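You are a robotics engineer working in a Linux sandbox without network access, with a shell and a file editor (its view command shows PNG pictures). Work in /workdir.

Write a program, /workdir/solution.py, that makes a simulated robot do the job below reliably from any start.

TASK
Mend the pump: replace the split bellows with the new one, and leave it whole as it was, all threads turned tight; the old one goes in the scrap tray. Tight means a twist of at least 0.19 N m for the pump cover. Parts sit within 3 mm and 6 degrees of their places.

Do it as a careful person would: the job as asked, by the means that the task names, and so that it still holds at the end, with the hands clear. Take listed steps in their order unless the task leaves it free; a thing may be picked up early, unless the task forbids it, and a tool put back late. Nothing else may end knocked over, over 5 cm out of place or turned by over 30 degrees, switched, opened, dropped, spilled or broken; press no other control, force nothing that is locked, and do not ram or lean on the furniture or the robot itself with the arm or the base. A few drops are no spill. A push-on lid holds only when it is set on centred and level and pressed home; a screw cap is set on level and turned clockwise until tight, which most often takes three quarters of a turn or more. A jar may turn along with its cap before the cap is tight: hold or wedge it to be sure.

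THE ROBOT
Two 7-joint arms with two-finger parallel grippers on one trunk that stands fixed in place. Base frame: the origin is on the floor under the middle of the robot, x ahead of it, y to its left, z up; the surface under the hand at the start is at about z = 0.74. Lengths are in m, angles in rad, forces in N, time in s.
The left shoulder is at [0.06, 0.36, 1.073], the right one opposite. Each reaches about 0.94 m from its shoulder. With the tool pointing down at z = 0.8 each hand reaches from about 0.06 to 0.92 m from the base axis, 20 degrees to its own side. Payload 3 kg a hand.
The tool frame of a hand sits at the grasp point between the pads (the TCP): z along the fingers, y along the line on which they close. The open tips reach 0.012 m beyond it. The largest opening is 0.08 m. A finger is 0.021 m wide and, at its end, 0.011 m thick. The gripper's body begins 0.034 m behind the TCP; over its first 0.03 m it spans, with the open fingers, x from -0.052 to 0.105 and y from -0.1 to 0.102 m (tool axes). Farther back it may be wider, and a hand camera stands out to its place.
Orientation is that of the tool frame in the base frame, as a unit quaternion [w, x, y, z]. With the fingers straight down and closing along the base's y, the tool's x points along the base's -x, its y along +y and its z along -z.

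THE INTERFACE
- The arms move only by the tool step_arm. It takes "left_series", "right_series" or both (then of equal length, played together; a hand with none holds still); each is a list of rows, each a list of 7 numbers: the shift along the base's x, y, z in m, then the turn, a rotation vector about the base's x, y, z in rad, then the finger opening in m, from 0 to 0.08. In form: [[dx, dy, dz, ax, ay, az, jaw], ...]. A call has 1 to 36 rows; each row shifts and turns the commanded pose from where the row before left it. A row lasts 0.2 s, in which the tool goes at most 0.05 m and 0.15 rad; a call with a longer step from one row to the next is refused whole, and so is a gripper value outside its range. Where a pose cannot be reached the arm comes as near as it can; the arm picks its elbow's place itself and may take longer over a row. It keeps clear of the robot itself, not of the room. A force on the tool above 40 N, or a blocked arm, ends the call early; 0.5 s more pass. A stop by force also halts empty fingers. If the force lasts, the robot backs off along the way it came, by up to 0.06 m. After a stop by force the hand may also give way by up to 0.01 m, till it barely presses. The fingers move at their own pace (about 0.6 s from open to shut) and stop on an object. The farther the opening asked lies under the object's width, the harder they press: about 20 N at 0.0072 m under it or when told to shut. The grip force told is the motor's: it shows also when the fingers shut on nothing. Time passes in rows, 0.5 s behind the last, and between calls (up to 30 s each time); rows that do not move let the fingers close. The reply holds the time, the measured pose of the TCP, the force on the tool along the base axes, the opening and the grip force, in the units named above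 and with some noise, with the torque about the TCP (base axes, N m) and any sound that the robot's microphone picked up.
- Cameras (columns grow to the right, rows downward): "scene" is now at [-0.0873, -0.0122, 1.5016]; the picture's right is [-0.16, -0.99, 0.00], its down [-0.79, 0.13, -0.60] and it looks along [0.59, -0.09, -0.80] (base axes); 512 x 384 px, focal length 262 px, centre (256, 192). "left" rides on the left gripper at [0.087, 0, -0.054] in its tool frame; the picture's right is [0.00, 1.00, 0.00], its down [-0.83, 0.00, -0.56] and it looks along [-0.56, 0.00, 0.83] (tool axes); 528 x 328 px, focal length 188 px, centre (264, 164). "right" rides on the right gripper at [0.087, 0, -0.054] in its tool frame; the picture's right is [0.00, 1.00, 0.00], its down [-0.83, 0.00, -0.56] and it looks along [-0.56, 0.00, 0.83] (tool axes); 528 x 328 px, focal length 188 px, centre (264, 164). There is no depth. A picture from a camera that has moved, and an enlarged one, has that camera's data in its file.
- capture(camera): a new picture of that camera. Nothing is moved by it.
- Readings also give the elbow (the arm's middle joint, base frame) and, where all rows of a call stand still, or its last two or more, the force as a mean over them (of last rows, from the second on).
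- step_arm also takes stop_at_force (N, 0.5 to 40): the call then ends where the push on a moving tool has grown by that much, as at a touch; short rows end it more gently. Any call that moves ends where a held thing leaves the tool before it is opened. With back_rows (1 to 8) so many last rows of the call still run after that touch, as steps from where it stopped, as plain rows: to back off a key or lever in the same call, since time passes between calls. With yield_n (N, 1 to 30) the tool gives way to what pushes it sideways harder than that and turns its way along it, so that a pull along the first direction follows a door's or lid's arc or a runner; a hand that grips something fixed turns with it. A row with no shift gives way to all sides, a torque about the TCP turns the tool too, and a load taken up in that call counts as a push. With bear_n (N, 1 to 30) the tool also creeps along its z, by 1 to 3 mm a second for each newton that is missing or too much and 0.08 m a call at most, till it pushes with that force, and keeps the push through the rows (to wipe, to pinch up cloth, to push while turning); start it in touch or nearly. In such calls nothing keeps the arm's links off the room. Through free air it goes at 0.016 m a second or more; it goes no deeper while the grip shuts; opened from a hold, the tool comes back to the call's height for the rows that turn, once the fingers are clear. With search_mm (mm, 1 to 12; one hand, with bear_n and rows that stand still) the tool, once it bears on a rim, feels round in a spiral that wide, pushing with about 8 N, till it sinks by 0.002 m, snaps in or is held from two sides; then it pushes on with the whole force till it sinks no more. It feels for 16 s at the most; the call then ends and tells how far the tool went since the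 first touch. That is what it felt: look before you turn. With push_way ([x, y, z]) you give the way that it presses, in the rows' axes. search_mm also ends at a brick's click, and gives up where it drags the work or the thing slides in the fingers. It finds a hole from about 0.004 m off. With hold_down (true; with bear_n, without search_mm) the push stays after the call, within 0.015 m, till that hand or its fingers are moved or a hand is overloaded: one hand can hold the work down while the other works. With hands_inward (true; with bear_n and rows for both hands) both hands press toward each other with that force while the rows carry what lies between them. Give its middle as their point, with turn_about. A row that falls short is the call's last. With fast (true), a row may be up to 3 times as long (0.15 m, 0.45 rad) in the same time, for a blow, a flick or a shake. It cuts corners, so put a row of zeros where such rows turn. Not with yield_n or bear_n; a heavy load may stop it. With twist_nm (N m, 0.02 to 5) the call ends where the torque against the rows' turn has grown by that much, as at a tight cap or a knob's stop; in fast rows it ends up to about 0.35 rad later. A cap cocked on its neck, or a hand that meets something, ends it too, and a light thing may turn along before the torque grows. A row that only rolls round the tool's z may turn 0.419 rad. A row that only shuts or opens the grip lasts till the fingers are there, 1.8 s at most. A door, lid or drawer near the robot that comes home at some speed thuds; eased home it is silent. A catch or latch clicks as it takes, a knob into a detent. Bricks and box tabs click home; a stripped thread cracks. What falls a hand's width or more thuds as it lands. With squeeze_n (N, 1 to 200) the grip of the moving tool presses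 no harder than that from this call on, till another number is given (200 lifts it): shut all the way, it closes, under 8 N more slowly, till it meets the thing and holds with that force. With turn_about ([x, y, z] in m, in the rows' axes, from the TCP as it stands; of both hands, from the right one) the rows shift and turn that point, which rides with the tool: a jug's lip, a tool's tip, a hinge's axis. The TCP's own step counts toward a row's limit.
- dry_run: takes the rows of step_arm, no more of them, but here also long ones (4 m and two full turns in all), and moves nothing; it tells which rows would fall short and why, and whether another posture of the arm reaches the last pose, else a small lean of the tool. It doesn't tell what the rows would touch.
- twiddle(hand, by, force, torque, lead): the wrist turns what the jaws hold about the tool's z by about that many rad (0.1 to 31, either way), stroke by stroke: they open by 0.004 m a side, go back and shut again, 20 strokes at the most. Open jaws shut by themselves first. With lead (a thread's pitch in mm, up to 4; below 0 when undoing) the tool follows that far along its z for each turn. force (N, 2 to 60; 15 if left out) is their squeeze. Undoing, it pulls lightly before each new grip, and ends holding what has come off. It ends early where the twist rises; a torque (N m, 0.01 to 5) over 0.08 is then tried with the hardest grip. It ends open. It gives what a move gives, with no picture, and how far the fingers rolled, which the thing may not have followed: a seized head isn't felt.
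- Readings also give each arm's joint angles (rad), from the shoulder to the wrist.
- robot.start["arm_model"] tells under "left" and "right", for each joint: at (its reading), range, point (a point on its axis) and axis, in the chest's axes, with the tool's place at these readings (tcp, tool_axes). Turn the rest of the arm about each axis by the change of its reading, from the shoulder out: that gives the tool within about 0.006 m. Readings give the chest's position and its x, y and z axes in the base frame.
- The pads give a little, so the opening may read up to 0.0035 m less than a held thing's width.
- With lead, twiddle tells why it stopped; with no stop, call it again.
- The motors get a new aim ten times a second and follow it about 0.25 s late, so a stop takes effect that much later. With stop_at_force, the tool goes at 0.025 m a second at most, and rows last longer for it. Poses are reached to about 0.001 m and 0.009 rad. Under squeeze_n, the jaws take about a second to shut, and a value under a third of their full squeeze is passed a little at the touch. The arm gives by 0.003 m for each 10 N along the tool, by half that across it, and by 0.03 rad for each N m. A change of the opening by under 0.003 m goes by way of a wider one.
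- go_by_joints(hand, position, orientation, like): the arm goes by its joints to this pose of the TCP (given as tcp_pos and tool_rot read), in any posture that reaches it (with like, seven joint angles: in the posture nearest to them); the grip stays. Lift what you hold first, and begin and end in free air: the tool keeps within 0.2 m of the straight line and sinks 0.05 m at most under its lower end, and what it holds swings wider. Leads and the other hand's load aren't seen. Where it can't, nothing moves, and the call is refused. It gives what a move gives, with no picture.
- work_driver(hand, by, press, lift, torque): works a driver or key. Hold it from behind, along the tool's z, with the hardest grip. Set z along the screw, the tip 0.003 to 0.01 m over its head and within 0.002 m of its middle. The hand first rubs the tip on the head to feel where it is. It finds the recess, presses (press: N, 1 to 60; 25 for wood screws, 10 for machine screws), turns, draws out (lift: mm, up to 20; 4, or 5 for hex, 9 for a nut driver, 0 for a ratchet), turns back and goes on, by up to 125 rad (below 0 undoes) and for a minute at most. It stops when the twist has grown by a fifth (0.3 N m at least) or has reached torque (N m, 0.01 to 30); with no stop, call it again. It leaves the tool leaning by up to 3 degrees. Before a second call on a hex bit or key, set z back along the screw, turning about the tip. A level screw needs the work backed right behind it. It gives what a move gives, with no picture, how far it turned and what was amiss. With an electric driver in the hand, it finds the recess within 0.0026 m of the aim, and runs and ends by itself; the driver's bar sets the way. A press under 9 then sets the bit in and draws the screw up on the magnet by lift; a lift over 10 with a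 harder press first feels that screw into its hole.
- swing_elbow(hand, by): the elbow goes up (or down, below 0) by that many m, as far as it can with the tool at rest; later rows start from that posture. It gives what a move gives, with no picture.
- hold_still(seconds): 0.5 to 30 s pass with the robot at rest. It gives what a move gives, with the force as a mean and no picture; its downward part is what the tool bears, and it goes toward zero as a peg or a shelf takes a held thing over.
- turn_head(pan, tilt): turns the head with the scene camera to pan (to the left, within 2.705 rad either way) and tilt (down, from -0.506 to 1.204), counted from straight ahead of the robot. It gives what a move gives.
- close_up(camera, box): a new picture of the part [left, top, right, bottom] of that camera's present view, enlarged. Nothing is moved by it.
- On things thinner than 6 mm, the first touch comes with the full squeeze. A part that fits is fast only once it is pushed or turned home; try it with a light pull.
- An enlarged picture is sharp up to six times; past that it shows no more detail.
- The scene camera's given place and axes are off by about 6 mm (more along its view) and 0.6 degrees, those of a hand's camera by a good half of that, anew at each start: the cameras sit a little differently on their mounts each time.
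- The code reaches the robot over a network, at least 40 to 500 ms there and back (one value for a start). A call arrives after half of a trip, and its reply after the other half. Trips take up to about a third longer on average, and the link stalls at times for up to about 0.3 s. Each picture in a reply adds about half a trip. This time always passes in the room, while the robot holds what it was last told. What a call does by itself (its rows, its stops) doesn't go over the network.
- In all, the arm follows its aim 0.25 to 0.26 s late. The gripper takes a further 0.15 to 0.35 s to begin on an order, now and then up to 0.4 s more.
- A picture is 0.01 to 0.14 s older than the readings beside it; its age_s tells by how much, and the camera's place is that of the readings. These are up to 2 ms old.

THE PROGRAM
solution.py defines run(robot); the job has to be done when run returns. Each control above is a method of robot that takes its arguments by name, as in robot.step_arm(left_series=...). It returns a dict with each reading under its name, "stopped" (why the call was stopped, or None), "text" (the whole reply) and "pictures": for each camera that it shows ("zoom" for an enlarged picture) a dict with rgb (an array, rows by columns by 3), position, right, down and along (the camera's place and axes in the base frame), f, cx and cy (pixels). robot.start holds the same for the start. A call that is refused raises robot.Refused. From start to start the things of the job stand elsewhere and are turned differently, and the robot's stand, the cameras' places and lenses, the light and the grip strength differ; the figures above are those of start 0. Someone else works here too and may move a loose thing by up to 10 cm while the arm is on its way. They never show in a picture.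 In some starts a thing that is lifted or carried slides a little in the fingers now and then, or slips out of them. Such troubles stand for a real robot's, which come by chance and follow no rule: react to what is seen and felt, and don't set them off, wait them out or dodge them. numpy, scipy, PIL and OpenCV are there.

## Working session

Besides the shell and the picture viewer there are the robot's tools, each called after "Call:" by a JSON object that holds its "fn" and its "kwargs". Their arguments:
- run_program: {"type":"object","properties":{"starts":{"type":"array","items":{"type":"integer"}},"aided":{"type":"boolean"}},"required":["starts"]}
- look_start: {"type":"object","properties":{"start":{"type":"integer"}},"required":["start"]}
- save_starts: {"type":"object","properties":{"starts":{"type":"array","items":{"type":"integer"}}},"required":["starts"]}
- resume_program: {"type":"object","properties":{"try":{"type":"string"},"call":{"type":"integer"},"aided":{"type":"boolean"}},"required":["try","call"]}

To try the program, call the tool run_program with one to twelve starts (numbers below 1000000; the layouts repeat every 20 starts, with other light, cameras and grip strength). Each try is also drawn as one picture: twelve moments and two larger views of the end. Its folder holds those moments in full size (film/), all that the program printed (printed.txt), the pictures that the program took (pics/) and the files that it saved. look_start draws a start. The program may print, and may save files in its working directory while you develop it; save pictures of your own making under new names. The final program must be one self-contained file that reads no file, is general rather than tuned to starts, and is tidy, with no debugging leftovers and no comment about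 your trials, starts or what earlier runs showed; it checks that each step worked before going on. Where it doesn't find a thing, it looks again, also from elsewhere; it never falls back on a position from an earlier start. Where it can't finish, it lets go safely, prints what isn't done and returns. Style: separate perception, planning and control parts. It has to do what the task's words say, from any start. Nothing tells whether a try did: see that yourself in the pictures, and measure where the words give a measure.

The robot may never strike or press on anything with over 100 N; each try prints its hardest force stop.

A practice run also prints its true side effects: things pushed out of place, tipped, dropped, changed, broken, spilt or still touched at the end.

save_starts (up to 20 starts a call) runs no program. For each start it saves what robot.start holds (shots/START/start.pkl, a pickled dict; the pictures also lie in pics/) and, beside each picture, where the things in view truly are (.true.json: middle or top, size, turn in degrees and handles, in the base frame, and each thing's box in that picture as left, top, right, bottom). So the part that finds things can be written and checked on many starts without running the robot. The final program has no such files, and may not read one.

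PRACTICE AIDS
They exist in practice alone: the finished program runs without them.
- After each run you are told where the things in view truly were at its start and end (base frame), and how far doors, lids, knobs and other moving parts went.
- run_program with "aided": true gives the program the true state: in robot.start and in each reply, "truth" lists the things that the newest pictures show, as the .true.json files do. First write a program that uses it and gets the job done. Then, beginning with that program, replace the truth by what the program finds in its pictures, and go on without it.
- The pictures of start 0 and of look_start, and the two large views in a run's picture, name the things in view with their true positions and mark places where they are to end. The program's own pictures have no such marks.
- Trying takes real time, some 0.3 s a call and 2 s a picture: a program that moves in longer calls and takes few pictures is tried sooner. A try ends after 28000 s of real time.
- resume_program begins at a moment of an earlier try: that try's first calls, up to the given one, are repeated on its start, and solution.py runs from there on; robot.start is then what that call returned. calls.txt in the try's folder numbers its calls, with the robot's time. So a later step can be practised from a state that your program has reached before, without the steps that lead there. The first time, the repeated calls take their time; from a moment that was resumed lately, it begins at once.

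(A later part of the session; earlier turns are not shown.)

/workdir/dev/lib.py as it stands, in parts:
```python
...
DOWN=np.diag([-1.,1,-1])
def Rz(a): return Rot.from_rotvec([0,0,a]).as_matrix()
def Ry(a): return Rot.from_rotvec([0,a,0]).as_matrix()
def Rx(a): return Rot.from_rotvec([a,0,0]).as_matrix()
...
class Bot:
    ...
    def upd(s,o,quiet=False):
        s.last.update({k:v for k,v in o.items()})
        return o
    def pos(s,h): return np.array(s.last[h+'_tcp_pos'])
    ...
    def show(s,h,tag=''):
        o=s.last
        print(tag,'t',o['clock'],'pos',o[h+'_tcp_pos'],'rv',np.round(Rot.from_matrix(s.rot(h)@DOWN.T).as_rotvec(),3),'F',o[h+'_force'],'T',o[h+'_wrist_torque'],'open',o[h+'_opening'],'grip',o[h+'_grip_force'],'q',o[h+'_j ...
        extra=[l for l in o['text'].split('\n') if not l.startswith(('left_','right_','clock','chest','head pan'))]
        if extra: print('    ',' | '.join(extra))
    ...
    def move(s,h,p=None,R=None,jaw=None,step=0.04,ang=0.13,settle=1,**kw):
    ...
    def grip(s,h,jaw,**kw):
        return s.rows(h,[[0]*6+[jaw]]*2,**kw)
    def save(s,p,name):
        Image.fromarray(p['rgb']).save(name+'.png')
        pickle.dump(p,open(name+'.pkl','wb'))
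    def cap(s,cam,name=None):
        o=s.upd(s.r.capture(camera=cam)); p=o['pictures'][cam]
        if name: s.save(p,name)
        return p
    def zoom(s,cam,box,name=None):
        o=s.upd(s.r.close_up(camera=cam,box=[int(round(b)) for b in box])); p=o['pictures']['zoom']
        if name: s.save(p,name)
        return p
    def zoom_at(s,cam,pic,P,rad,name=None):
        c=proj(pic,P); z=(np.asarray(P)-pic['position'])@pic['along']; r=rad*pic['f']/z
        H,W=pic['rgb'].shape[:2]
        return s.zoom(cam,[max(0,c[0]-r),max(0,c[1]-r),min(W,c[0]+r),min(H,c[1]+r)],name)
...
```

```bash
cd /workdir; ls -R runs | head -80; cat runs/002_start2/calls.txt
```

```text
runs:
002_start2

runs/002_start2:
bel_scene.pkl
bel_scene.png
calls.txt
film
film.png
leaf_hand.pkl
leaf_hand.png
leaf_hand_z.pkl
leaf_hand_z.png
leaf_q0.pkl
leaf_q0.png
leaf_q1.pkl
leaf_q1.png
leaf_q2.pkl
leaf_q2.png
leaf_q3.pkl
leaf_q3.png
leaf_scene.pkl
leaf_scene.png
pics
printed.txt
pump_hand.pkl
pump_hand.png
pump_hand_z.pkl
pump_hand_z.png
pump_scene.pkl
pump_scene.png
pump_top.pkl
pump_top.png
pump_top_z.pkl
pump_top_z.png
solution.py
tray_scene.pkl
tray_scene.png

runs/002_start2/film:
00_0s.png
01_0s.png
02_6s.png
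03_6s.png
04_6s.png
05_6s.png
06_12s.png
07_12s.png
08_12s.png
09_12s.png
10_13s.png
11_13s.png

runs/002_start2/pics:
000_left.json
000_left.png
000_right.json
000_right.png
000_scene.json
000_scene.png
001_zoom.json
001_zoom.png
002_zoom.json
002_zoom.png
003_zoom.json
003_zoom.png
004_zoom.json
004_zoom.png
008_right.json
008_right.png
009_zoom.json
009_zoom.png
010_zoom.json
010_zoom.png
011_zoom.json
011_zoom.png
012_zoom.json
012_zoom.png
013_zoom.json
013_zoom.png
1 0.1 s close_up
2 0.5 s close_up
3 0.9 s close_up
4 1.3 s close_up
5 3.2 s step_arm
6 5.7 s step_arm
7 5.8 s capture
8 6.2 s close_up
9 6.6 s close_up
10 7.0 s close_up
11 7.3 s close_up
12 7.7 s close_up
13 9.6 s step_arm
14 9.8 s capture
15 10.2 s close_up
16 12.3 s step_arm
17 12.4 s capture
18 12.8 s close_up
```

```bash
cd /workdir; cat > dev/mont.py <<'EOF'
import sys
from PIL import Image, ImageDraw
out=sys.argv[1]; cols=int(sys.argv[2]); fs=sys.argv[3:]
ims=[Image.open(f).convert('RGB') for f in fs]
w=max(i.width for i in ims); h=max(i.height for i in ims)
rows=(len(ims)+cols-1)//cols
W=Image.new('RGB',(w*cols,h*rows))
d=ImageDraw.Draw(W)
for k,i in enumerate(ims):
    W.paste(i,((k%cols)*w,(k//cols)*h)); d.text(((k%cols)*w+3,(k//cols)*h+3),fs[k].split('/')[-1],fill=(255,255,0))
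W.save(out)
EOF
cd runs/002_start2; python3 ../../dev/mont.py ../../m1.png 2 leaf_scene.png leaf_hand_z.png leaf_q?.png;  python3 ../../dev/mont.py ../../m2.png 3 pump_scene.png bel_scene.png tray_scene.png pump_hand.png pump_hand_z.png pump_top.png pump_top_z.png
```

```text
(no output)
```

View /workdir/m1.png

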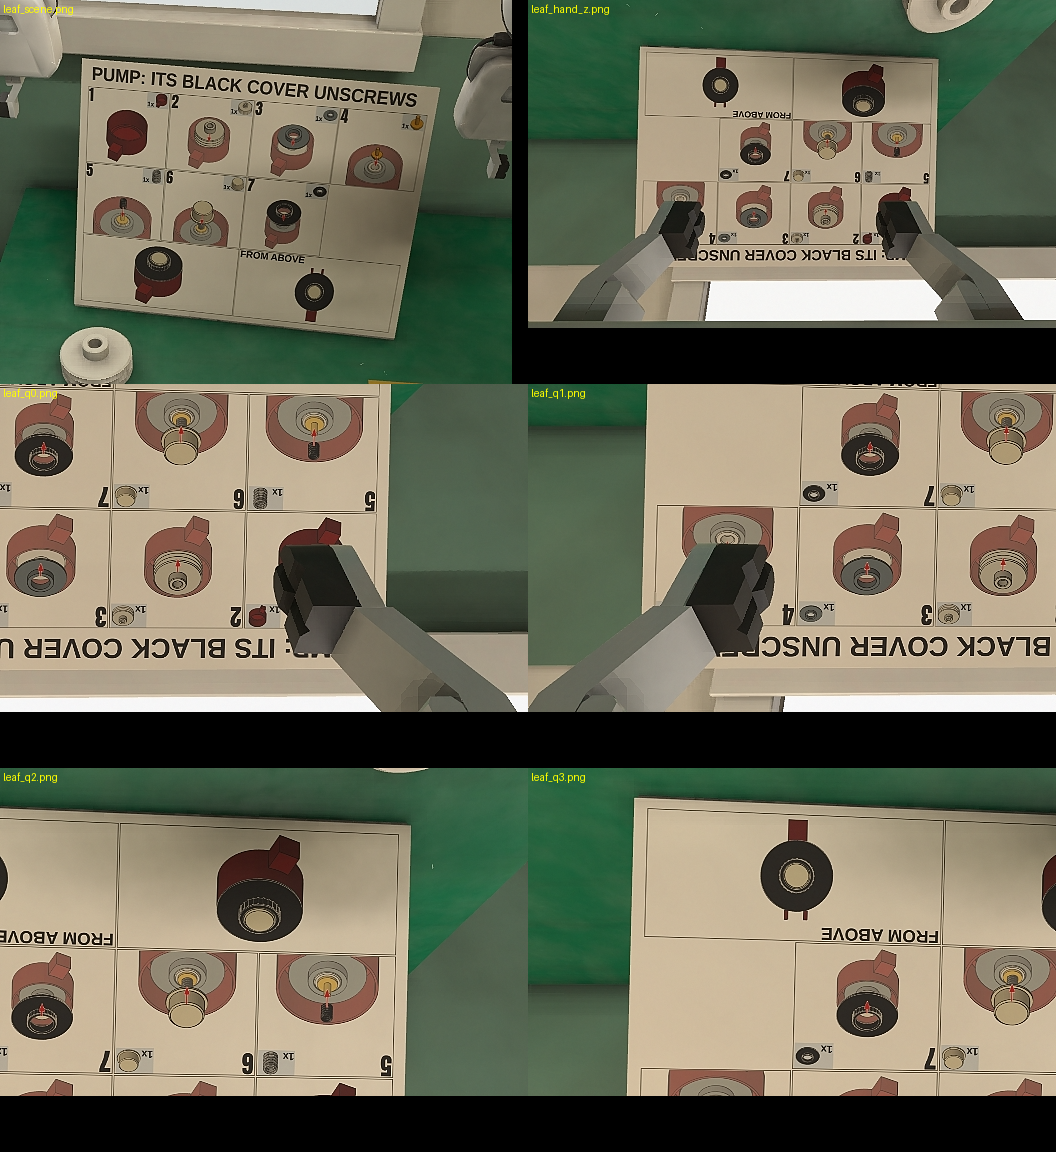

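View /workdir/m2.png

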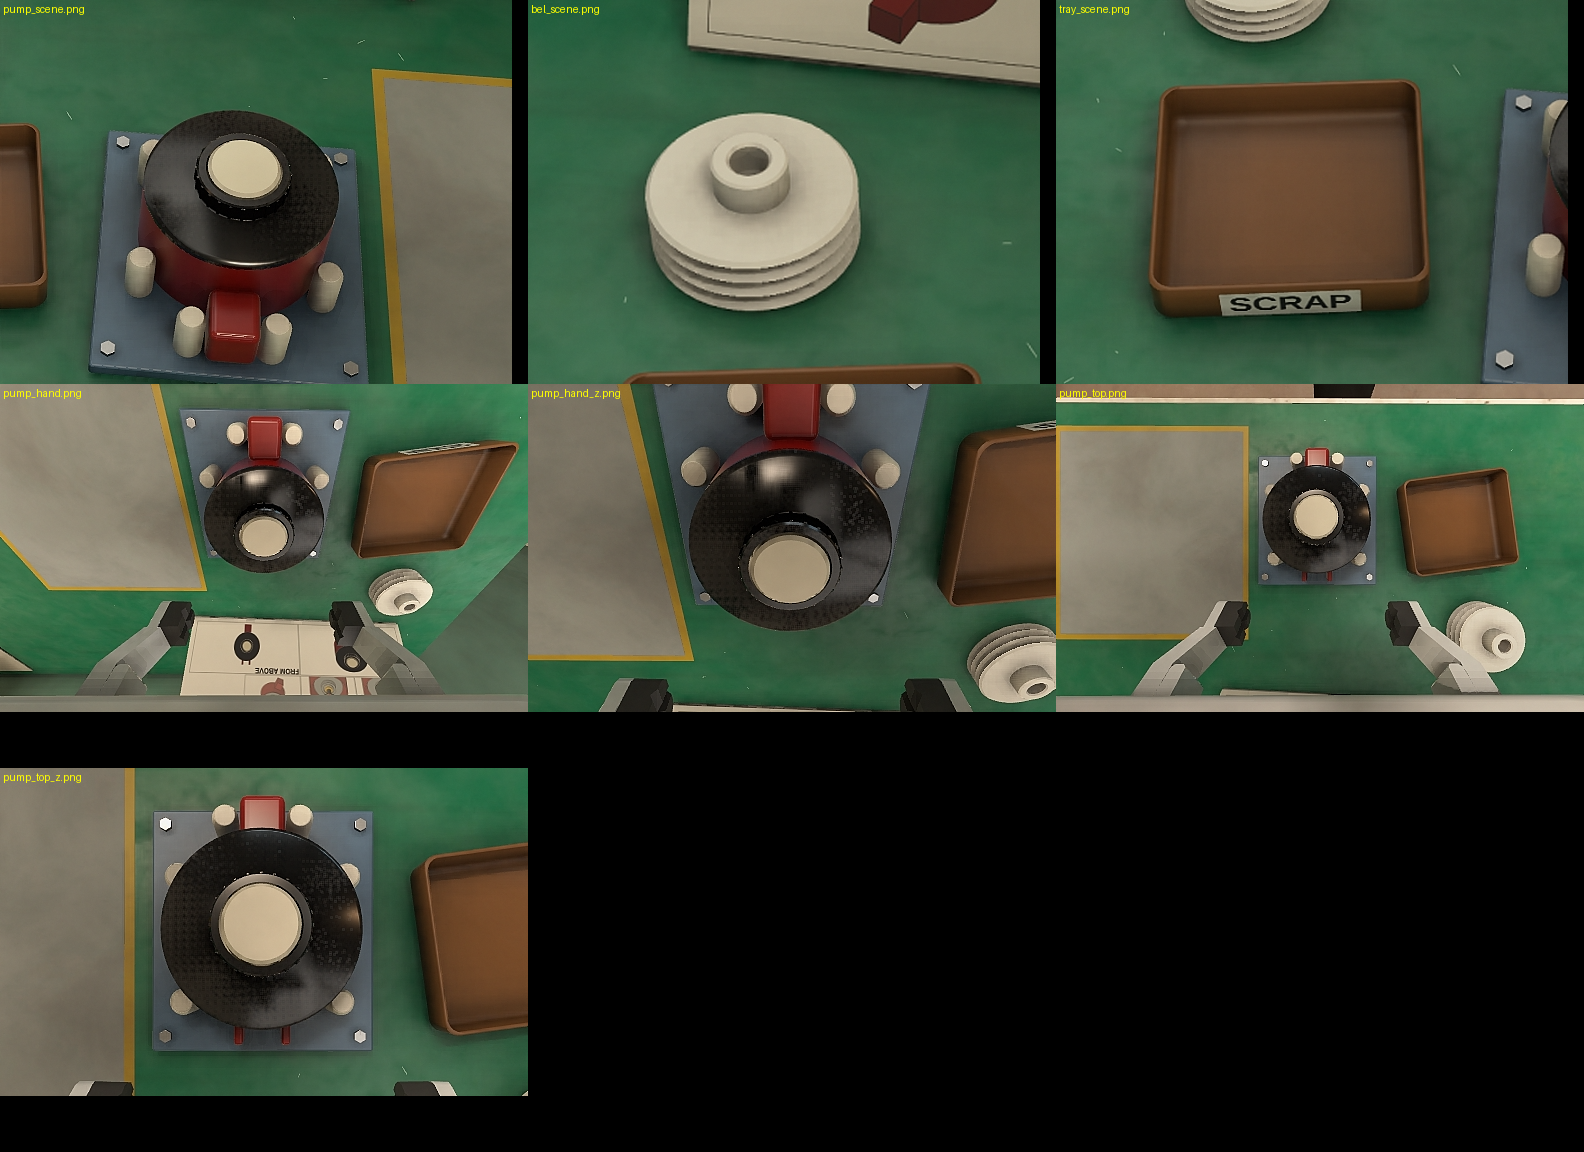

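```bash
cd /workdir; cat > dev/e2.py <<'EOF'
def run(robot):
    b=Bot(robot)
    p=robot.start['pictures']['scene']
    L=np.array([0.774,-0.003,0.873]); P=np.array([0.43,-0.07,0.80])
    b.move('left',[0.5,0.4,1.1]); b.show('left')
    for k,(y,z) in enumerate([(0.1,1.02),(-0.1,1.02)]):
        b.move('right',[0.66,y,z],Ry(-0.6)@DOWN); b.show('right')
        p=b.cap('right','leaf_hand%d'%k)
        for i,(u,v) in enumerate([(200,130),(264,130),(328,130),(200,70),(264,70),(328,70)]):
            b.zoom('right',[u-55,v-35,u+55,v+35],'leaf_%d_%d'%(k,i))
    b.move('right',[0.43,-0.25,1.0],DOWN); b.show('right')
    R=Rx(0.75)@Rz(np.pi/2)@DOWN
    b.move('right',[0.43,-0.25,1.0],Rz(np.pi/2)@DOWN); b.show('right')
    b.move('right',[0.43,-0.2,0.87],R); b.show('right')
    p=b.cap('right','pump_side')
    b.zoom_at('right',p,P,0.07,'pump_side_z')
    b.zoom_at('right',p,P+[0,0,0.02],0.03,'pump_side_zz')
EOF
cat dev/lib.py dev/e2.py > solution.py
```

```text
(no output)
```

Call:
{"fn": "run_program", "kwargs": {"starts": [2], "aided": true}}

```text
start 2: the program ran to its end; ended at 21 s after 23 calls; force stops 0; side effects: none; picture: runs/003_start2/film.png
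truly, at the start (base frame, m): new bellows middle [0.584, 0.165, 0.763], turned 28.0 degrees; pump button middle [0.43, -0.07, 0.818], turned -90.0 degrees; pump cover middle [0.43, -0.07, 0.814], turned -90.0 degrees; scrap tray top [0.427, 0.122, 0.744], turned -82.0 degrees; leaflet middle [0.774, -0.003, 0.873], turned -93.0 degrees; pump lid housing middle [0.42, -0.07, 0.779], turned -90.0 degrees; scrap tray middle [0.427, 0.122, 0.755], turned -82.0 degrees
truly, at the end (base frame, m): new bellows middle [0.584, 0.165, 0.763], turned 28.0 degrees; pump button middle [0.43, -0.07, 0.818], turned -90.0 degrees; pump cover middle [0.43, -0.07, 0.814], turned -90.0 degrees; scrap tray top [0.427, 0.122, 0.744], turned -82.0 degrees; pump lid housing middle [0.42, -0.07, 0.779], turned -90.0 degrees; scrap tray middle [0.427, 0.122, 0.755], turned -82.0 degrees; leaflet middle [0.774, -0.003, 0.873], turned -93.0 degrees; spare stopper middle [0.4, -0.6, 0.755], turned 90.0 degrees
 t 1.6 pos [0.4975, 0.3978, 1.1019] rv [ 0.    -0.002  0.002] F [0.7, -0.1, 0.5] T [0.01, 0.01, 0.01] open 0.0799 grip 0.1 q [0.01, -0.353, -0.089, 2.363, -0.033, 1.129, -0.058] stopped None
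     left joints allow a turn about the tool's z of: [4.363, -2.269]
 t 4.5 pos [0.6588, 0.0971, 1.0192] rv [ 0.002 -0.595  0.   ] F [0.5, -0.5, -0.3] T [-0.03, -0.01, 0.01] open 0.08 grip 0.1 q [0.639, 0.496, 0.063, 1.651, -0.703, 0.632, 1.19] stopped None
     right joints allow a turn about the tool's z of: [1.745, -5.061]
 t 9.1 pos [0.66, -0.0997, 1.0188] rv [ 0.002 -0.603  0.   ] F [-0.2, 0.0, 0.6] T [-0.02, 0.01, -0.01] open 0.08 grip 0.0 q [0.419, 0.206, -0.026, 2.119, -0.719, 0.325, 1.025] stopped None
     right joints allow a turn about the tool's z of: [1.047, -4.887]
 t 14.1 pos [0.4317, -0.2498, 1.0013] rv [-0.002 -0.004  0.   ] F [-0.5, 0.2, 0.3] T [-0.02, -0.01, -0.02] open 0.08 grip 0.1 q [0.353, -0.396, -0.065, 2.677, -0.037, 0.857, 0.318] stopped None
     right joints allow a turn about the tool's z of: [2.618, -4.712]
 t 17.6 pos [0.4295, -0.2485, 0.9999] rv [-0.002 -0.002  1.568] F [-0.2, -0.4, -0.5] T [0.01, 0.02, 0.02] open 0.08 grip 0.1 q [0.628, -0.421, -0.342, 2.681, -0.182, 0.866, -1.136] stopped None
     right joints allow a turn about the tool's z of: [4.189, -3.142]
 t 19.6 pos [0.4286, -0.202, 0.8688] rv [ 0.582 -0.589  1.49 ] F [-0.5, 0.1, -0.1] T [0.03, 0.01, 0.01] open 0.08 grip 0.1 q [1.44, 0.096, -1.222, 2.686, 1.386, 0.831, -2.546] stopped None
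     right joints allow a turn about the tool's z of: [4.538, -1.047]
```

```bash
cd /workdir/runs/003_start2; for f in leaf_[01]_?.png; do python3 -c "
from PIL import Image
Image.open('$f').rotate(180).save('r_$f')"; done; python3 ../../dev/mont.py ../../m1.png 3 r_leaf_*.png;  python3 ../../dev/mont.py ../../m2.png 2 pump_side*.png
```

```text
(no output)
```

View /workdir/m1.png

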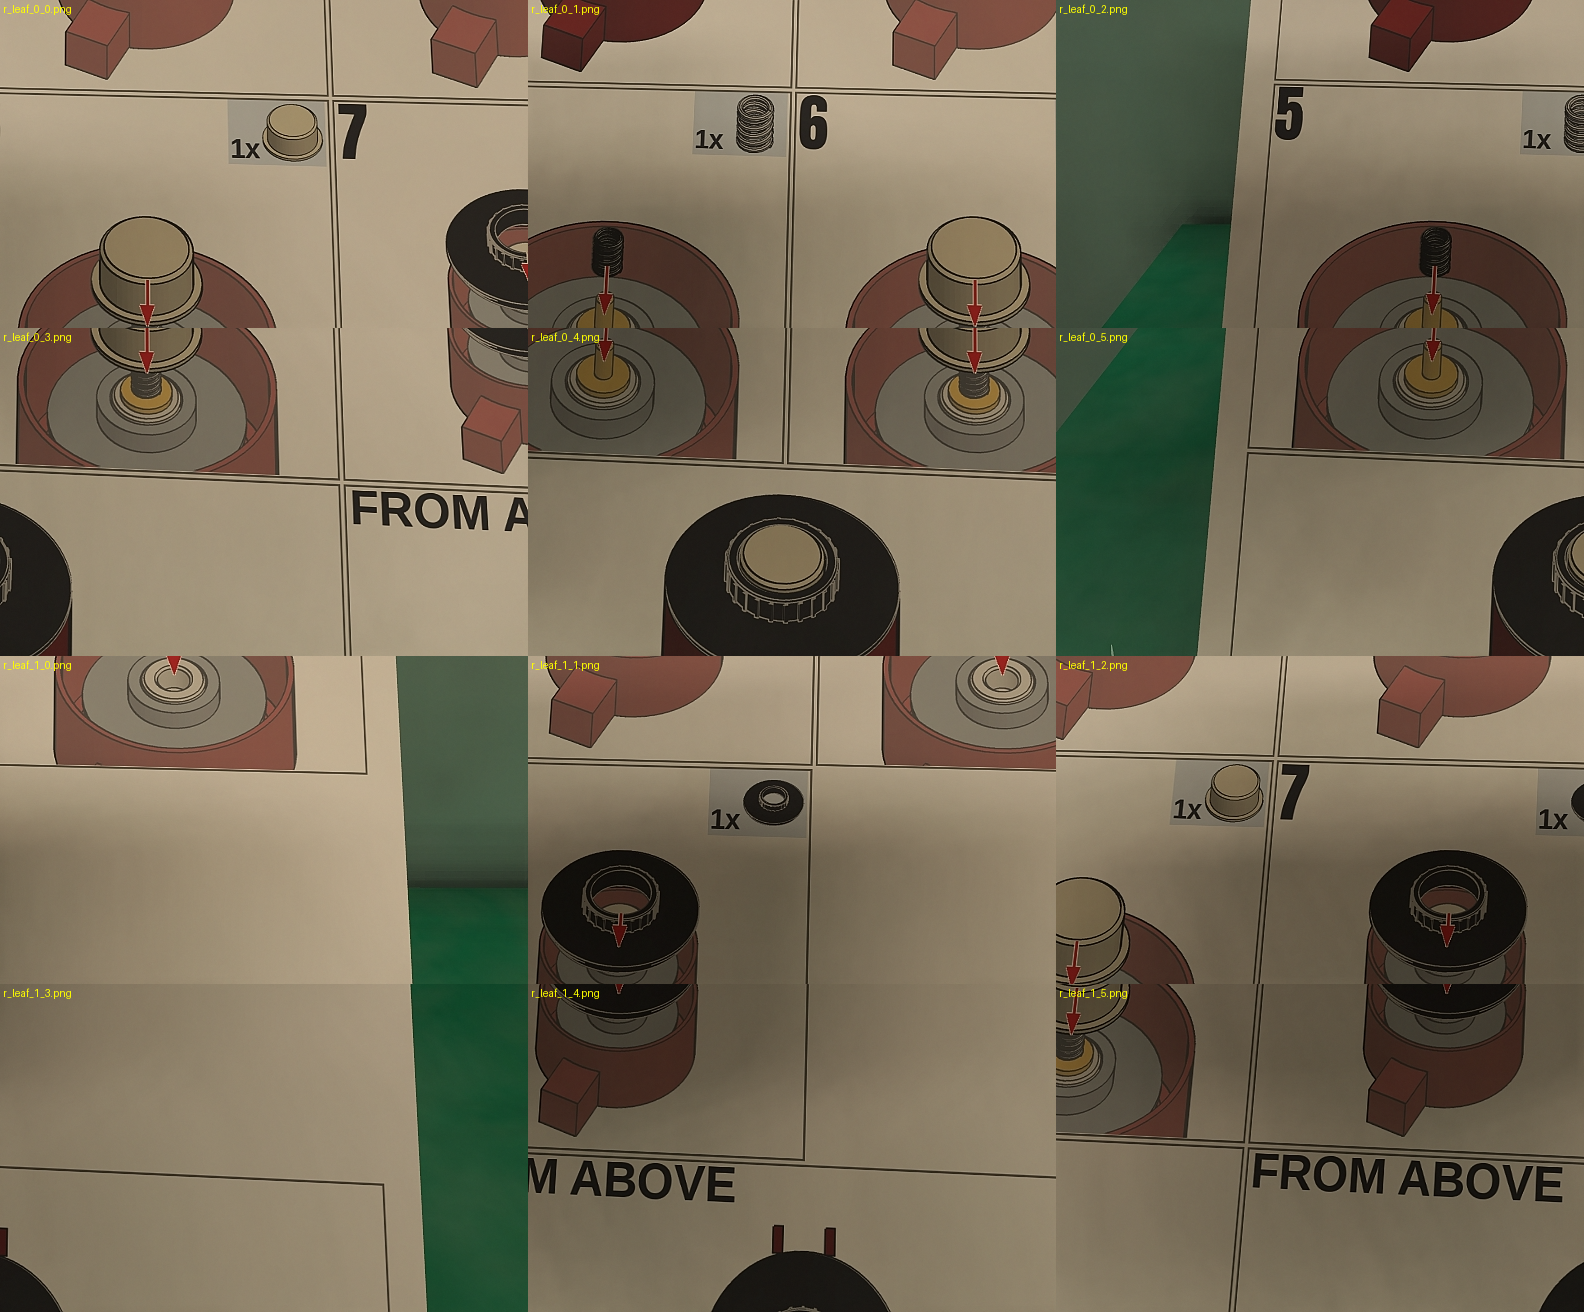

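View /workdir/m2.png

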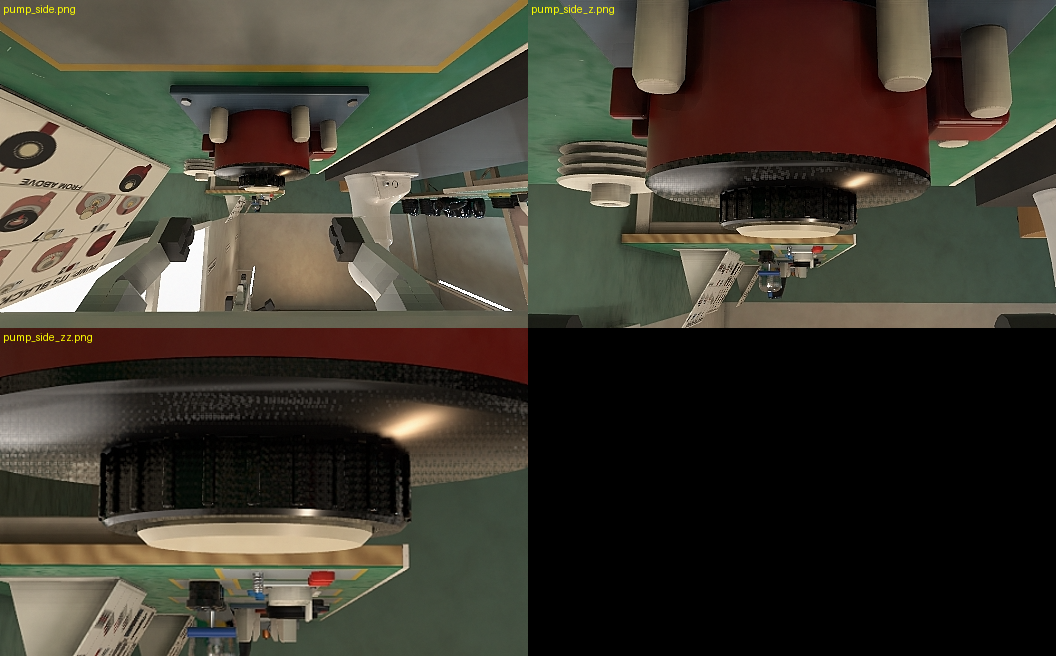

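```bash
cd /workdir; cat > dev/e3.py <<'EOF'
def pt(b):
    t=b.last['truth']
    for th in t:
        if 'centre' in th and th['name'] not in('leaflet','scrap tray'): print('     T',th['name'],th['centre'],th['size'],th['yaw'],th['tilt'],th['foot_top_z'])
def run(robot):
    b=Bot(robot)
    P=np.array([0.43,-0.07,0.0])
    h='right'
    b.move('left',[0.5,0.4,1.1]); b.show('left')
    b.move(h,P+[0,0,0.9],DOWN); b.show(h)
    b.move(h,P+[0,0,0.85],DOWN,settle=2); b.show(h)
    b.move(h,P+[0,0,0.826],DOWN,settle=2,stop_at_force=8); b.show(h)
    b.cap(h,'a0')
    b.grip(h,0.0,squeeze_n=30); b.show(h)
    b.cap(h,'a1'); pt(b)
    o=b.upd(robot.twiddle(hand=h,by=-12,force=30,lead=-3)); b.show(h,'twiddle')
    b.cap(h,'a2'); pt(b)
    p=b.cap('scene'); b.zoom_at('scene',p,P+[0,0,0.81],0.1,'a3')
EOF
cat dev/lib.py dev/e3.py > solution.py
```

```text
(no output)
```

Call:
{"fn": "run_program", "kwargs": {"starts": [2], "aided": true}}

```text
start 2: the program ran to its end; ended at 59 s after 11 calls; force stops 0; side effects: pump cover is still touched; picture: runs/004_start2/film.png
truly, at the start (base frame, m): new bellows middle [0.584, 0.165, 0.763], turned 28.0 degrees; pump button middle [0.43, -0.07, 0.818], turned -90.0 degrees; pump cover middle [0.43, -0.07, 0.814], turned -90.0 degrees; scrap tray top [0.427, 0.122, 0.744], turned -82.0 degrees; leaflet middle [0.774, -0.003, 0.873], turned -93.0 degrees; pump lid housing middle [0.42, -0.07, 0.779], turned -90.0 degrees; scrap tray middle [0.427, 0.122, 0.755], turned -82.0 degrees
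truly, at the end (base frame, m): new bellows middle [0.584, 0.165, 0.763], turned 28.0 degrees; pressure plate middle [0.429, -0.07, 0.792], turned -89.0 degrees; pump button middle [0.429, -0.07, 0.818], turned -89.0 degrees; pump cover middle [0.428, -0.07, 0.826], turned -177.0 degrees; split bellows middle [0.429, -0.07, 0.778], turned -89.0 degrees; scrap tray top [0.427, 0.122, 0.744], turned -82.0 degrees; pump lid housing middle [0.419, -0.07, 0.779], turned -89.0 degrees; scrap tray middle [0.427, 0.122, 0.755], turned -82.0 degrees; leaflet middle [0.774, -0.003, 0.873], turned -93.0 degrees
 t 1.6 pos [0.4975, 0.3978, 1.1019] rv [ 0.    -0.002  0.002] F [0.7, -0.1, 0.5] T [0.01, 0.01, 0.01] open 0.0799 grip 0.1 q [0.01, -0.353, -0.089, 2.363, -0.033, 1.129, -0.058] stopped None
     left joints allow a turn about the tool's z of: [4.363, -2.269]
 t 4.1 pos [0.4293, -0.0722, 0.8985] rv [-0.002  0.     0.002] F [0.4, -0.5, 0.6] T [0.03, -0.02, -0.01] open 0.08 grip 0.1 q [0.363, 0.066, 0.295, 2.505, -0.037, 0.576, 0.688] stopped None
     right joints allow a turn about the tool's z of: [1.396, -4.363]
 t 5.6 pos [0.4292, -0.0706, 0.8503] rv [0.    0.    0.002] F [-0.1, -0.1, -0.2] T [0.01, 0.0, 0.02] open 0.08 grip 0.1 q [0.375, 0.197, 0.272, 2.503, -0.12, 0.452, 0.75] stopped None
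     right joints allow a turn about the tool's z of: [1.396, -5.061]
 t 7.6 pos [0.4283, -0.0688, 0.8267] rv [0. 0. 0.] F [0.1, -0.1, 0.4] T [0.0, 0.01, 0.01] open 0.08 grip 0.0 q [0.396, 0.265, 0.248, 2.496, -0.168, 0.394, 0.789] stopped None
     right joints allow a turn about the tool's z of: [2.094, -5.061]
 t 10.9 pos [0.4283, -0.0689, 0.8267] rv [ 0.     0.    -0.008] F [-0.1, 0.0, -0.2] T [0.03, -0.01, 0.0] open 0.0572 grip 23.8 q [0.398, 0.265, 0.246, 2.494, -0.168, 0.394, 0.798] stopped None
     right joints allow a turn about the tool's z of: [2.094, -5.061]
     T new bellows [0.584, 0.165, 0.763] [0.088, 0.088, 0.046] 28.0 0 [0.74, 0.786]
     T pump button [0.43, -0.069, 0.818] [0.052, 0.051, 0.024] -90.0 0 [0.806, 0.83]
     T pump cover [0.43, -0.069, 0.814] [0.12, 0.12, 0.026] -90.0 0 [0.801, 0.827]
     T pump lid housing [0.42, -0.069, 0.779] [0.12, 0.168, 0.058] -90.0 0 [0.75, 0.808]
twiddle t 58.3 pos [0.4282, -0.0691, 0.8394] rv [ 0.002  0.    -1.564] F [0.1, -0.2, 0.3] T [0.0, -0.01, -0.03] open 0.057 grip 24.3 q [-0.504, 0.518, 1.077, 2.442, -0.859, 0.616, -3.452] stopped it has come off its thread and is still held
     fingers rolled: -11.013 | strokes: 5 | stopped: it has come off its thread and is still held
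     T new bellows [0.584, 0.165, 0.763] [0.088, 0.088, 0.046] 28.0 0 [0.74, 0.786]
     T pump button [0.429, -0.07, 0.818] [0.052, 0.051, 0.024] -89.0 0 [0.806, 0.83]
     T pump cover [0.428, -0.07, 0.826] [0.12, 0.12, 0.026] -177.0 0 [0.812, 0.839]
     T split bellows [0.429, -0.07, 0.778] [0.088, 0.088, 0.046] -89.0 0 [0.755, 0.801]
     T pump lid housing [0.419, -0.07, 0.779] [0.12, 0.168, 0.058] -89.0 0 [0.75, 0.808]
```

```bash
cd /workdir; cat >> dev/lib.py <<'EOF'
def pt(b):
    t=b.last['truth']
    for th in t:
        if 'centre' in th and th['name'] not in('leaflet','scrap tray','spare stopper'): print('     T',th['name'],th['centre'],th['size'],th['yaw'],th['tilt'],th['foot_top_z'])
EOF
cat > dev/e4.py <<'EOF'
def run(robot):
    b=Bot(robot)
    P=np.array([0.43,-0.07,0.0])
    h='right'; b.jaw[h]=0.0
    b.move(h,b.pos(h)+[0,0,0.06],step=0.01); b.show(h)
    p=b.cap('scene'); b.zoom_at('scene',p,P+[0,0,0.83],0.1,'a3'); pt(b)
    b.move(h,[0.50,-0.37,0.9],DOWN); b.show(h)
    b.move(h,[0.50,-0.37,0.78],DOWN); b.show(h)
    b.move(h,[0.50,-0.37,0.75],DOWN,step=0.003,stop_at_force=4); b.show(h)
    b.grip(h,0.08); b.show(h)
    b.move(h,[0.50,-0.37,0.9],DOWN); b.show(h)
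    b.move(h,[0.45,-0.07,0.9],DOWN); b.show(h)
    p=b.cap(h,'a0'); pt(b)
    b.zoom_at(h,p,P+[0,0,0.81],0.07,'a1')
    p=b.cap('scene'); b.zoom_at('scene',p,P+[0,0,0.81],0.08,'a2'); pt(b)
    for i in range(3):
        b.rows(h,[[0]*6+[0.08]]); b.show(h,'zero')
    for i in range(6):
        b.rows(h,[[0.0005,0,0,0,0,0,0.08]]); b.show(h,'+.5')
    for i in range(6):
        b.rows(h,[[-0.0005,0,0,0,0,0,0.08]]); b.show(h,'-.5')
EOF
cat dev/lib.py dev/e4.py > solution.py; cat runs/004_start2/calls.txt
```

```text
1 1.6 s step_arm
2 4.1 s step_arm
3 5.6 s step_arm
4 7.6 s step_arm
5 7.8 s capture
6 10.9 s step_arm
7 11.1 s capture
8 58.3 s twiddle
9 58.4 s capture
10 58.8 s capture
11 59.0 s close_up
```

Call:
{"fn": "resume_program", "kwargs": {"try": "004_start2", "call": 9, "aided": true}}

```text
start 2: the program ran to its end; ended at 100 s after 30 calls; force stops 0; side effects: none; picture: runs/005_start2/film.png
truly, at the start (base frame, m): new bellows middle [0.584, 0.165, 0.763], turned 28.0 degrees; pump button middle [0.43, -0.07, 0.818], turned -90.0 degrees; pump cover middle [0.43, -0.07, 0.814], turned -90.0 degrees; scrap tray top [0.427, 0.122, 0.744], turned -82.0 degrees; leaflet middle [0.774, -0.003, 0.873], turned -93.0 degrees; pump lid housing middle [0.42, -0.07, 0.779], turned -90.0 degrees; scrap tray middle [0.427, 0.122, 0.755], turned -82.0 degrees
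truly, at the end (base frame, m): new bellows middle [0.584, 0.165, 0.763], turned 28.0 degrees; pump button middle [0.429, -0.068, 0.818], turned -95.0 degrees; pump cover middle [0.43, -0.068, 0.819], turned 6.0 degrees; scrap tray top [0.427, 0.122, 0.744], turned -82.0 degrees; pump lid housing middle [0.42, -0.068, 0.779], turned -88.0 degrees; scrap tray middle [0.427, 0.122, 0.755], turned -82.0 degrees; leaflet middle [0.774, -0.003, 0.873], turned -93.0 degrees
 0.1 q [-1.058, 1.648, 1.651, 2.468, -1.564, 1.688, -3.644] stopped None
     right joints allow a turn about the tool's z of: [5.585, 0.0]
+.5 t 92.3 pos [0.4469, -0.1464, 0.8917] rv [ 0.    -0.009 -1.233] F [-0.8, 0.1, 0.8] T [0.0, 0.0, 0.01] open 0.0801 grip 0.1 q [-1.054, 1.696, 1.66, 2.466, -1.588, 1.728, -3.648] stopped None
     right joints allow a turn about the tool's z of: [5.585, 0.0]
+.5 t 93.2 pos [0.447, -0.1465, 0.8916] rv [ 0.    -0.009 -1.233] F [-0.1, -0.5, 0.5] T [-0.01, 0.02, -0.01] open 0.0801 grip 0.1 q [-1.054, 1.695, 1.66, 2.466, -1.588, 1.728, -3.648] stopped None
     right joints allow a turn about the tool's z of: [5.585, 0.0]
+.5 t 94.2 pos [0.4498, -0.1475, 0.891] rv [ 0.    -0.009 -1.24 ] F [-0.1, 0.0, 0.6] T [-0.01, 0.01, -0.03] open 0.0801 grip 0.1 q [-1.056, 1.693, 1.66, 2.459, -1.588, 1.726, -3.644] stopped None
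     right joints allow a turn about the tool's z of: [5.585, 0.0]
-.5 t 95.2 pos [0.4489, -0.1477, 0.8911] rv [ 0.    -0.011 -1.24 ] F [0.8, 0.6, 0.3] T [0.03, 0.02, 0.02] open 0.0801 grip 0.0 q [-1.054, 1.717, 1.663, 2.463, -1.6, 1.747, -3.644] stopped None
     right joints allow a turn about the tool's z of: [5.585, 0.0]
-.5 t 96.1 pos [0.447, -0.1462, 0.8908] rv [-0.004 -0.013 -1.233] F [0.5, -0.5, 0.2] T [0.02, 0.01, -0.03] open 0.0801 grip 0.0 q [-1.056, 1.611, 1.644, 2.464, -1.548, 1.658, -3.643] stopped None
     right joints allow a turn about the tool's z of: [5.76, 0.0]
-.5 t 97.0 pos [0.4469, -0.147, 0.8909] rv [-0.004 -0.013 -1.235] F [-0.3, 0.5, -0.6] T [0.02, 0.0, -0.02] open 0.0801 grip 0.1 q [-1.059, 1.611, 1.644, 2.464, -1.548, 1.658, -3.644] stopped None
     right joints allow a turn about the tool's z of: [5.76, 0.0]
-.5 t 97.9 pos [0.447, -0.147, 0.8909] rv [-0.004 -0.013 -1.235] F [-0.2, 0.6, 0.4] T [0.01, -0.01, -0.03] open 0.0801 grip 0.1 q [-1.059, 1.611, 1.644, 2.464, -1.548, 1.658, -3.644] stopped None
     right joints allow a turn about the tool's z of: [5.76, 0.0]
-.5 t 98.7 pos [0.447, -0.147, 0.891] rv [-0.002 -0.015 -1.235] F [0.7, 0.3, 0.2] T [-0.02, -0.02, 0.03] open 0.0801 grip 0.1 q [-1.058, 1.648, 1.651, 2.466, -1.566, 1.689, -3.644] stopped None
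     right joints allow a turn about the tool's z of: [5.585, 0.0]
-.5 t 99.6 pos [0.4456, -0.1474, 0.8907] rv [-0.006 -0.015 -1.235] F [0.4, -0.2, -0.6] T [-0.02, -0.01, 0.02] open 0.0801 grip 0.1 q [-1.059, 1.634, 1.648, 2.468, -1.559, 1.677, -3.643] stopped None
     right joints allow a turn about the tool's z of: [5.585, 0.0]
```

```bash
cd /workdir; head -40 runs/005_start2/printed.txt | cut -c1-330
```

```text
 t 74.6 pos [0.43, -0.0675, 0.896] rv [ 0.007  0.009 -1.644] F [-0.4, 0.6, -0.2] T [-0.04, 0.0, 0.01] open 0.0099 grip 0.2 q [-0.754, 0.475, 1.37, 2.45, -0.726, 0.724, -3.461] stopped None
     right joints allow a turn about the tool's z of: [5.934, -0.349]
     T new bellows [0.584, 0.165, 0.763] [0.088, 0.088, 0.046] 28.0 0 [0.74, 0.786]
     T pump button [0.429, -0.068, 0.818] [0.052, 0.051, 0.024] -95.0 0 [0.806, 0.83]
     T pump cover [0.43, -0.068, 0.819] [0.12, 0.12, 0.026] 6.0 0 [0.806, 0.833]
     T pump lid housing [0.42, -0.068, 0.779] [0.12, 0.168, 0.058] -88.0 0 [0.75, 0.808]
 t 77.1 pos [0.4491, -0.141, 0.8973] rv [ 0.004  0.    -1.247] F [-0.3, 0.3, -0.1] T [-0.01, 0.0, 0.02] open 0.0001 grip 24.0 q [-1.058, 1.454, 1.628, 2.452, -1.454, 1.513, -3.643] stopped None
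     right hand out of reach, approached as far as the arm can: row 4 (row 4: joint 7 at its end (1 is at the shoulder); short by 0.02 m and 0.105 rad) | right joints allow a turn about the tool's z of: [5.76, 0.0]
 t 78.2 pos [0.4487, -0.1427, 0.8959] rv [ 0.004  0.    -1.237] F [-0.4, -0.3, -0.4] T [0.03, -0.01, -0.01] open 0.0001 grip 24.1 q [-1.042, 1.721, 1.676, 2.454, -1.588, 1.749, -3.643] stopped None
     right hand out of reach, approached as far as the arm can: row 1 (row 1: joint 2, 7 at its end (1 is at the shoulder); short by 0.025 m and 0.122 rad) | right joints allow a turn about the tool's z of: [5.585, 0.0]
 t 81.2 pos [0.4468, -0.1444, 0.8925] rv [-0.002 -0.006 -1.237] F [0.3, -0.5, -0.1] T [-0.01, 0.0, 0.01] open 0.0001 grip 23.8 q [-1.045, 1.716, 1.667, 2.461, -1.592, 1.749, -3.641] stopped None
     right hand out of reach, approached as far as the arm can: row 2 (row 2: joint 2, 7 at its end (1 is at the shoulder); short by 0.005 m and 0.017 rad) | right joints allow a turn about the tool's z of: [5.585, 0.0]
 t 83.1 pos [0.4467, -0.1443, 0.8925] rv [ 0.    -0.011 -1.233] F [0.0, 0.2, 0.3] T [0.02, -0.01, 0.01] open 0.0801 grip 0.0 q [-1.047, 1.712, 1.667, 2.464, -1.595, 1.745, -3.644] stopped None
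     right joints allow a turn about the tool's z of: [5.585, 0.0]
 t 84.0 pos [0.4455, -0.1445, 0.8923] rv [ 0.    -0.009 -1.233] F [-0.8, -0.7, -1.0] T [0.04, 0.01, 0.0] open 0.0801 grip 0.1 q [-1.049, 1.712, 1.665, 2.466, -1.595, 1.745, -3.643] stopped None
     right hand out of reach, approached as far as the arm can: row 1 (row 1: joint 2, 7 at its end (1 is at the shoulder); short by 0.021 m and 0.122 rad) | right joints allow a turn about the tool's z of: [5.585, 0.0]
 t 84.9 pos [0.4468, -0.1447, 0.8925] rv [ 0.    -0.009 -1.233] F [0.5, -0.6, 0.1] T [-0.03, 0.02, 0.03] open 0.0801 grip 0.2 q [-1.047, 1.712, 1.665, 2.463, -1.595, 1.744, -3.644] stopped None
     right hand out of reach, approached as far as the arm can: row 1 (row 1: joint 2, 7 at its end (1 is at the shoulder); short by 0.008 m and 0.122 rad) | right joints allow a turn about the tool's z of: [5.585, 0.0]
     T new bellows [0.584, 0.165, 0.763] [0.088, 0.088, 0.046] 28.0 0 [0.74, 0.786]
     T pump button [0.429, -0.068, 0.818] [0.052, 0.051, 0.024] -95.0 0 [0.806, 0.83]
     T pump cover [0.43, -0.068, 0.819] [0.12, 0.12, 0.026] 6.0 0 [0.806, 0.833]
     T pump lid housing [0.42, -0.068, 0.779] [0.12, 0.168, 0.058] -88.0 0 [0.75, 0.808]
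     T new bellows [0.584, 0.165, 0.763] [0.088, 0.088, 0.046] 28.0 0 [0.74, 0.786]
     T pump button [0.429, -0.068, 0.818] [0.052, 0.051, 0.024] -95.0 0 [0.806, 0.83]
     T pump cover [0.43, -0.068, 0.819] [0.12, 0.12, 0.026] 6.0 0 [0.806, 0.833]
     T pump lid housing [0.42, -0.068, 0.779] [0.12, 0.168, 0.058] -88.0 0 [0.75, 0.808]
zero t 87.1 pos [0.4467, -0.1447, 0.8925] rv [ 0.    -0.011 -1.233] F [0.1, -0.8, 0.5] T [-0.02, -0.03, 0.0] open 0.0801 grip 0.1 q [-1.047, 1.712, 1.665, 2.464, -1.595, 1.744, -3.644] stopped None
     right joints allow a turn about the tool's z of: [5.585, 0.0]
zero t 88.0 pos [0.4467, -0.1447, 0.8925] rv [ 0.    -0.009 -1.233] F [0.4, 0.4, 1.0] T [0.02, 0.02, 0.01] open 0.0801 grip 0.1 q [-1.047, 1.712, 1.665, 2.464, -1.595, 1.744, -3.644] stopped None
     right joints allow a turn about the tool's z of: [5.585, 0.0]
zero t 88.9 pos [0.4467, -0.1447, 0.8925] rv [ 0.    -0.009 -1.233] F [-0.3, 0.7, 0.1] T [0.02, 0.0, -0.01] open 0.0801 grip 0.0 q [-1.047, 1.712, 1.665, 2.464, -1.595, 1.744, -3.644] stopped None
     right joints allow a turn about the tool's z of: [5.585, 0.0]
+.5 t 89.7 pos [0.4468, -0.1455, 0.8924] rv [ 0.    -0.011 -1.233] F [-0.6, 0.2, -0.6] T [0.0, 0.0, 0.02] open 0.0801 grip 0.0 q [-1.052, 1.684, 1.662, 2.464, -1.581, 1.721, -3.644] stopped None
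     right joints allow a turn about the tool's z of: [5.585, 0.0]
+.5 t 90.6 pos [0.4458, -0.1453, 0.8915] rv [ 0.    -0.011 -1.233] F [-0.6, 0.8, -0.2] T [0.03, 0.03, -0.03] open 0.0801 grip 0.0 q [-1.056, 1.665, 1.655, 2.468, -1.573, 1.702, -3.644] stopped None
     right joints allow a turn about the tool's z of: [5.585, 0.0]
+.5 t 91.5 pos [0.446, -0.1465, 0.8914] rv [ 0.    -0.011 -1.233] F [0.9, -0.4, 0.3] T [0.0, 0.0, -0.01] open 0.0801 grip 0.1 q [-1.058, 1.648, 1.651, 2.468, -1.564, 1.688, -3.644] stopped None
     right joints allow a turn about the tool's z of: [5.585, 0.0]
+.5 t 92.3 pos [0.4469, -0.1464, 0.8917] rv [ 0.    -0.009 -1.233] F [-0.8, 0.1, 0.8] T [0.0, 0.0, 0.01] open 0.0801 grip 0.1 q [-1.054, 1.696, 1.66, 2.466, -1.588, 1.728, -3.648] stopped None
     right joints allow a turn about the tool's z of: [5.585, 0.0]
```

View /workdir/runs/005_start2/film.png

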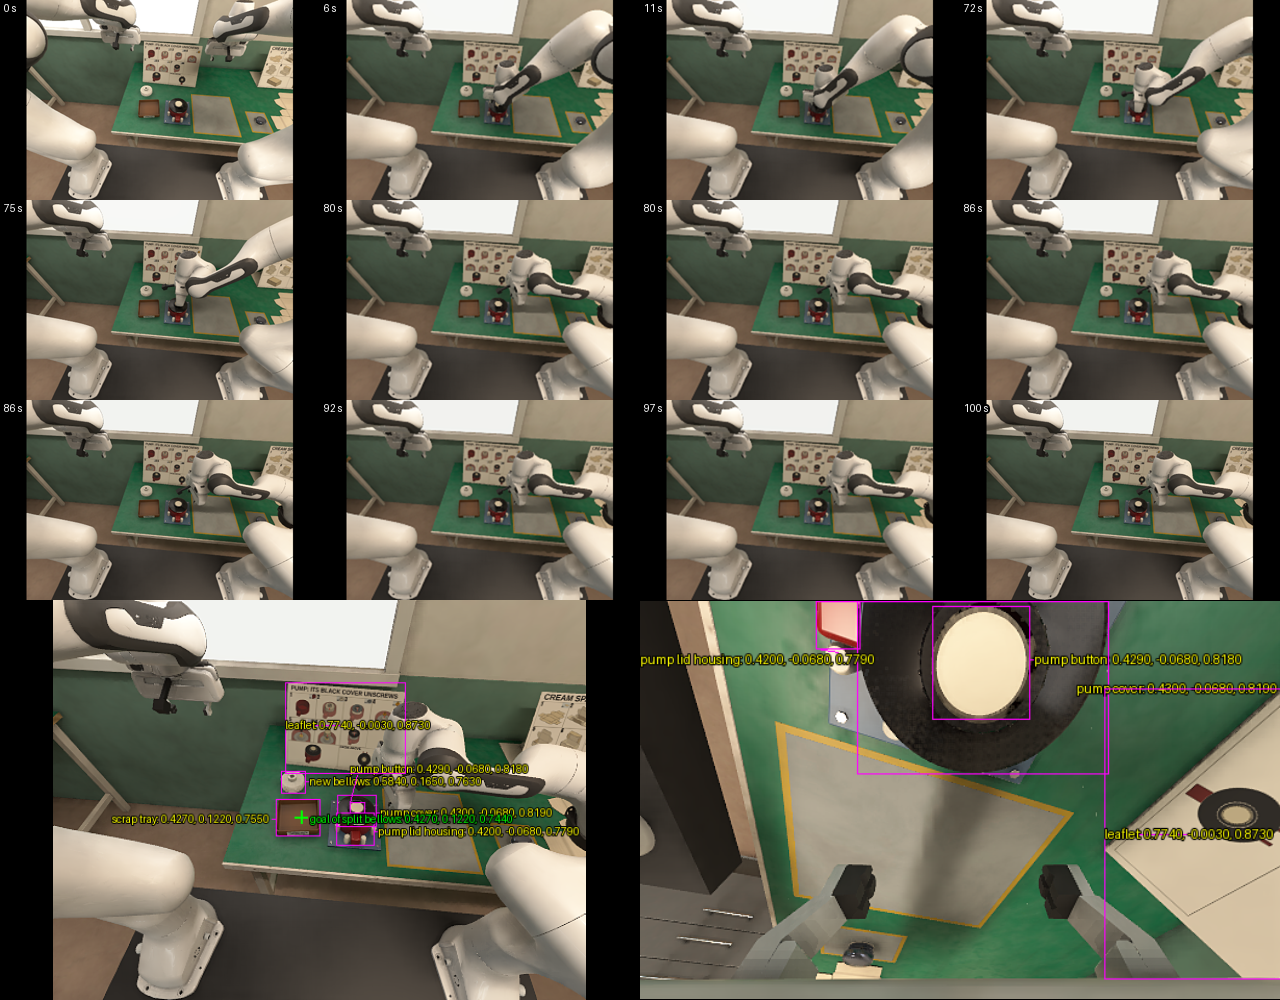

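```bash
cd /workdir; cat runs/005_start2/calls.txt | head -14; ls runs/005_start2 runs/005_start2/pics runs/004_start2/pics; cd runs/004_start2;  python3 ../../dev/mont.py ../../m2.png 2 a0.png a1.png a2.png a3.png ../005_start2/a3.png
```

```text
1 1.6 s step_arm
2 4.1 s step_arm
3 5.6 s step_arm
4 7.5 s step_arm
5 7.7 s capture
6 10.9 s step_arm
7 10.9 s capture
8 72.2 s twiddle
9 72.2 s capture
10 74.6 s step_arm
11 74.8 s capture
12 75.0 s close_up
13 77.1 s step_arm
14 78.2 s step_arm
runs/004_start2/pics:
000_left.json
000_left.png
000_right.json
000_right.png
000_scene.json
000_scene.png
006_right.json
006_right.png
009_right.json
009_right.png
012_right.json
012_right.png
013_scene.json
013_scene.png
014_zoom.json
014_zoom.png

runs/005_start2:
a0.pkl
a0.png
a1.pkl
a1.png
a2.pkl
a2.png
a3.pkl
a3.png
calls.txt
film
film.png
pics
printed.txt
solution.py

runs/005_start2/pics:
013_right.json
013_right.png
015_scene.json
015_scene.png
016_zoom.json
016_zoom.png
026_right.json
026_right.png
027_zoom.json
027_zoom.png
029_scene.json
029_scene.png
030_zoom.json
030_zoom.png
```

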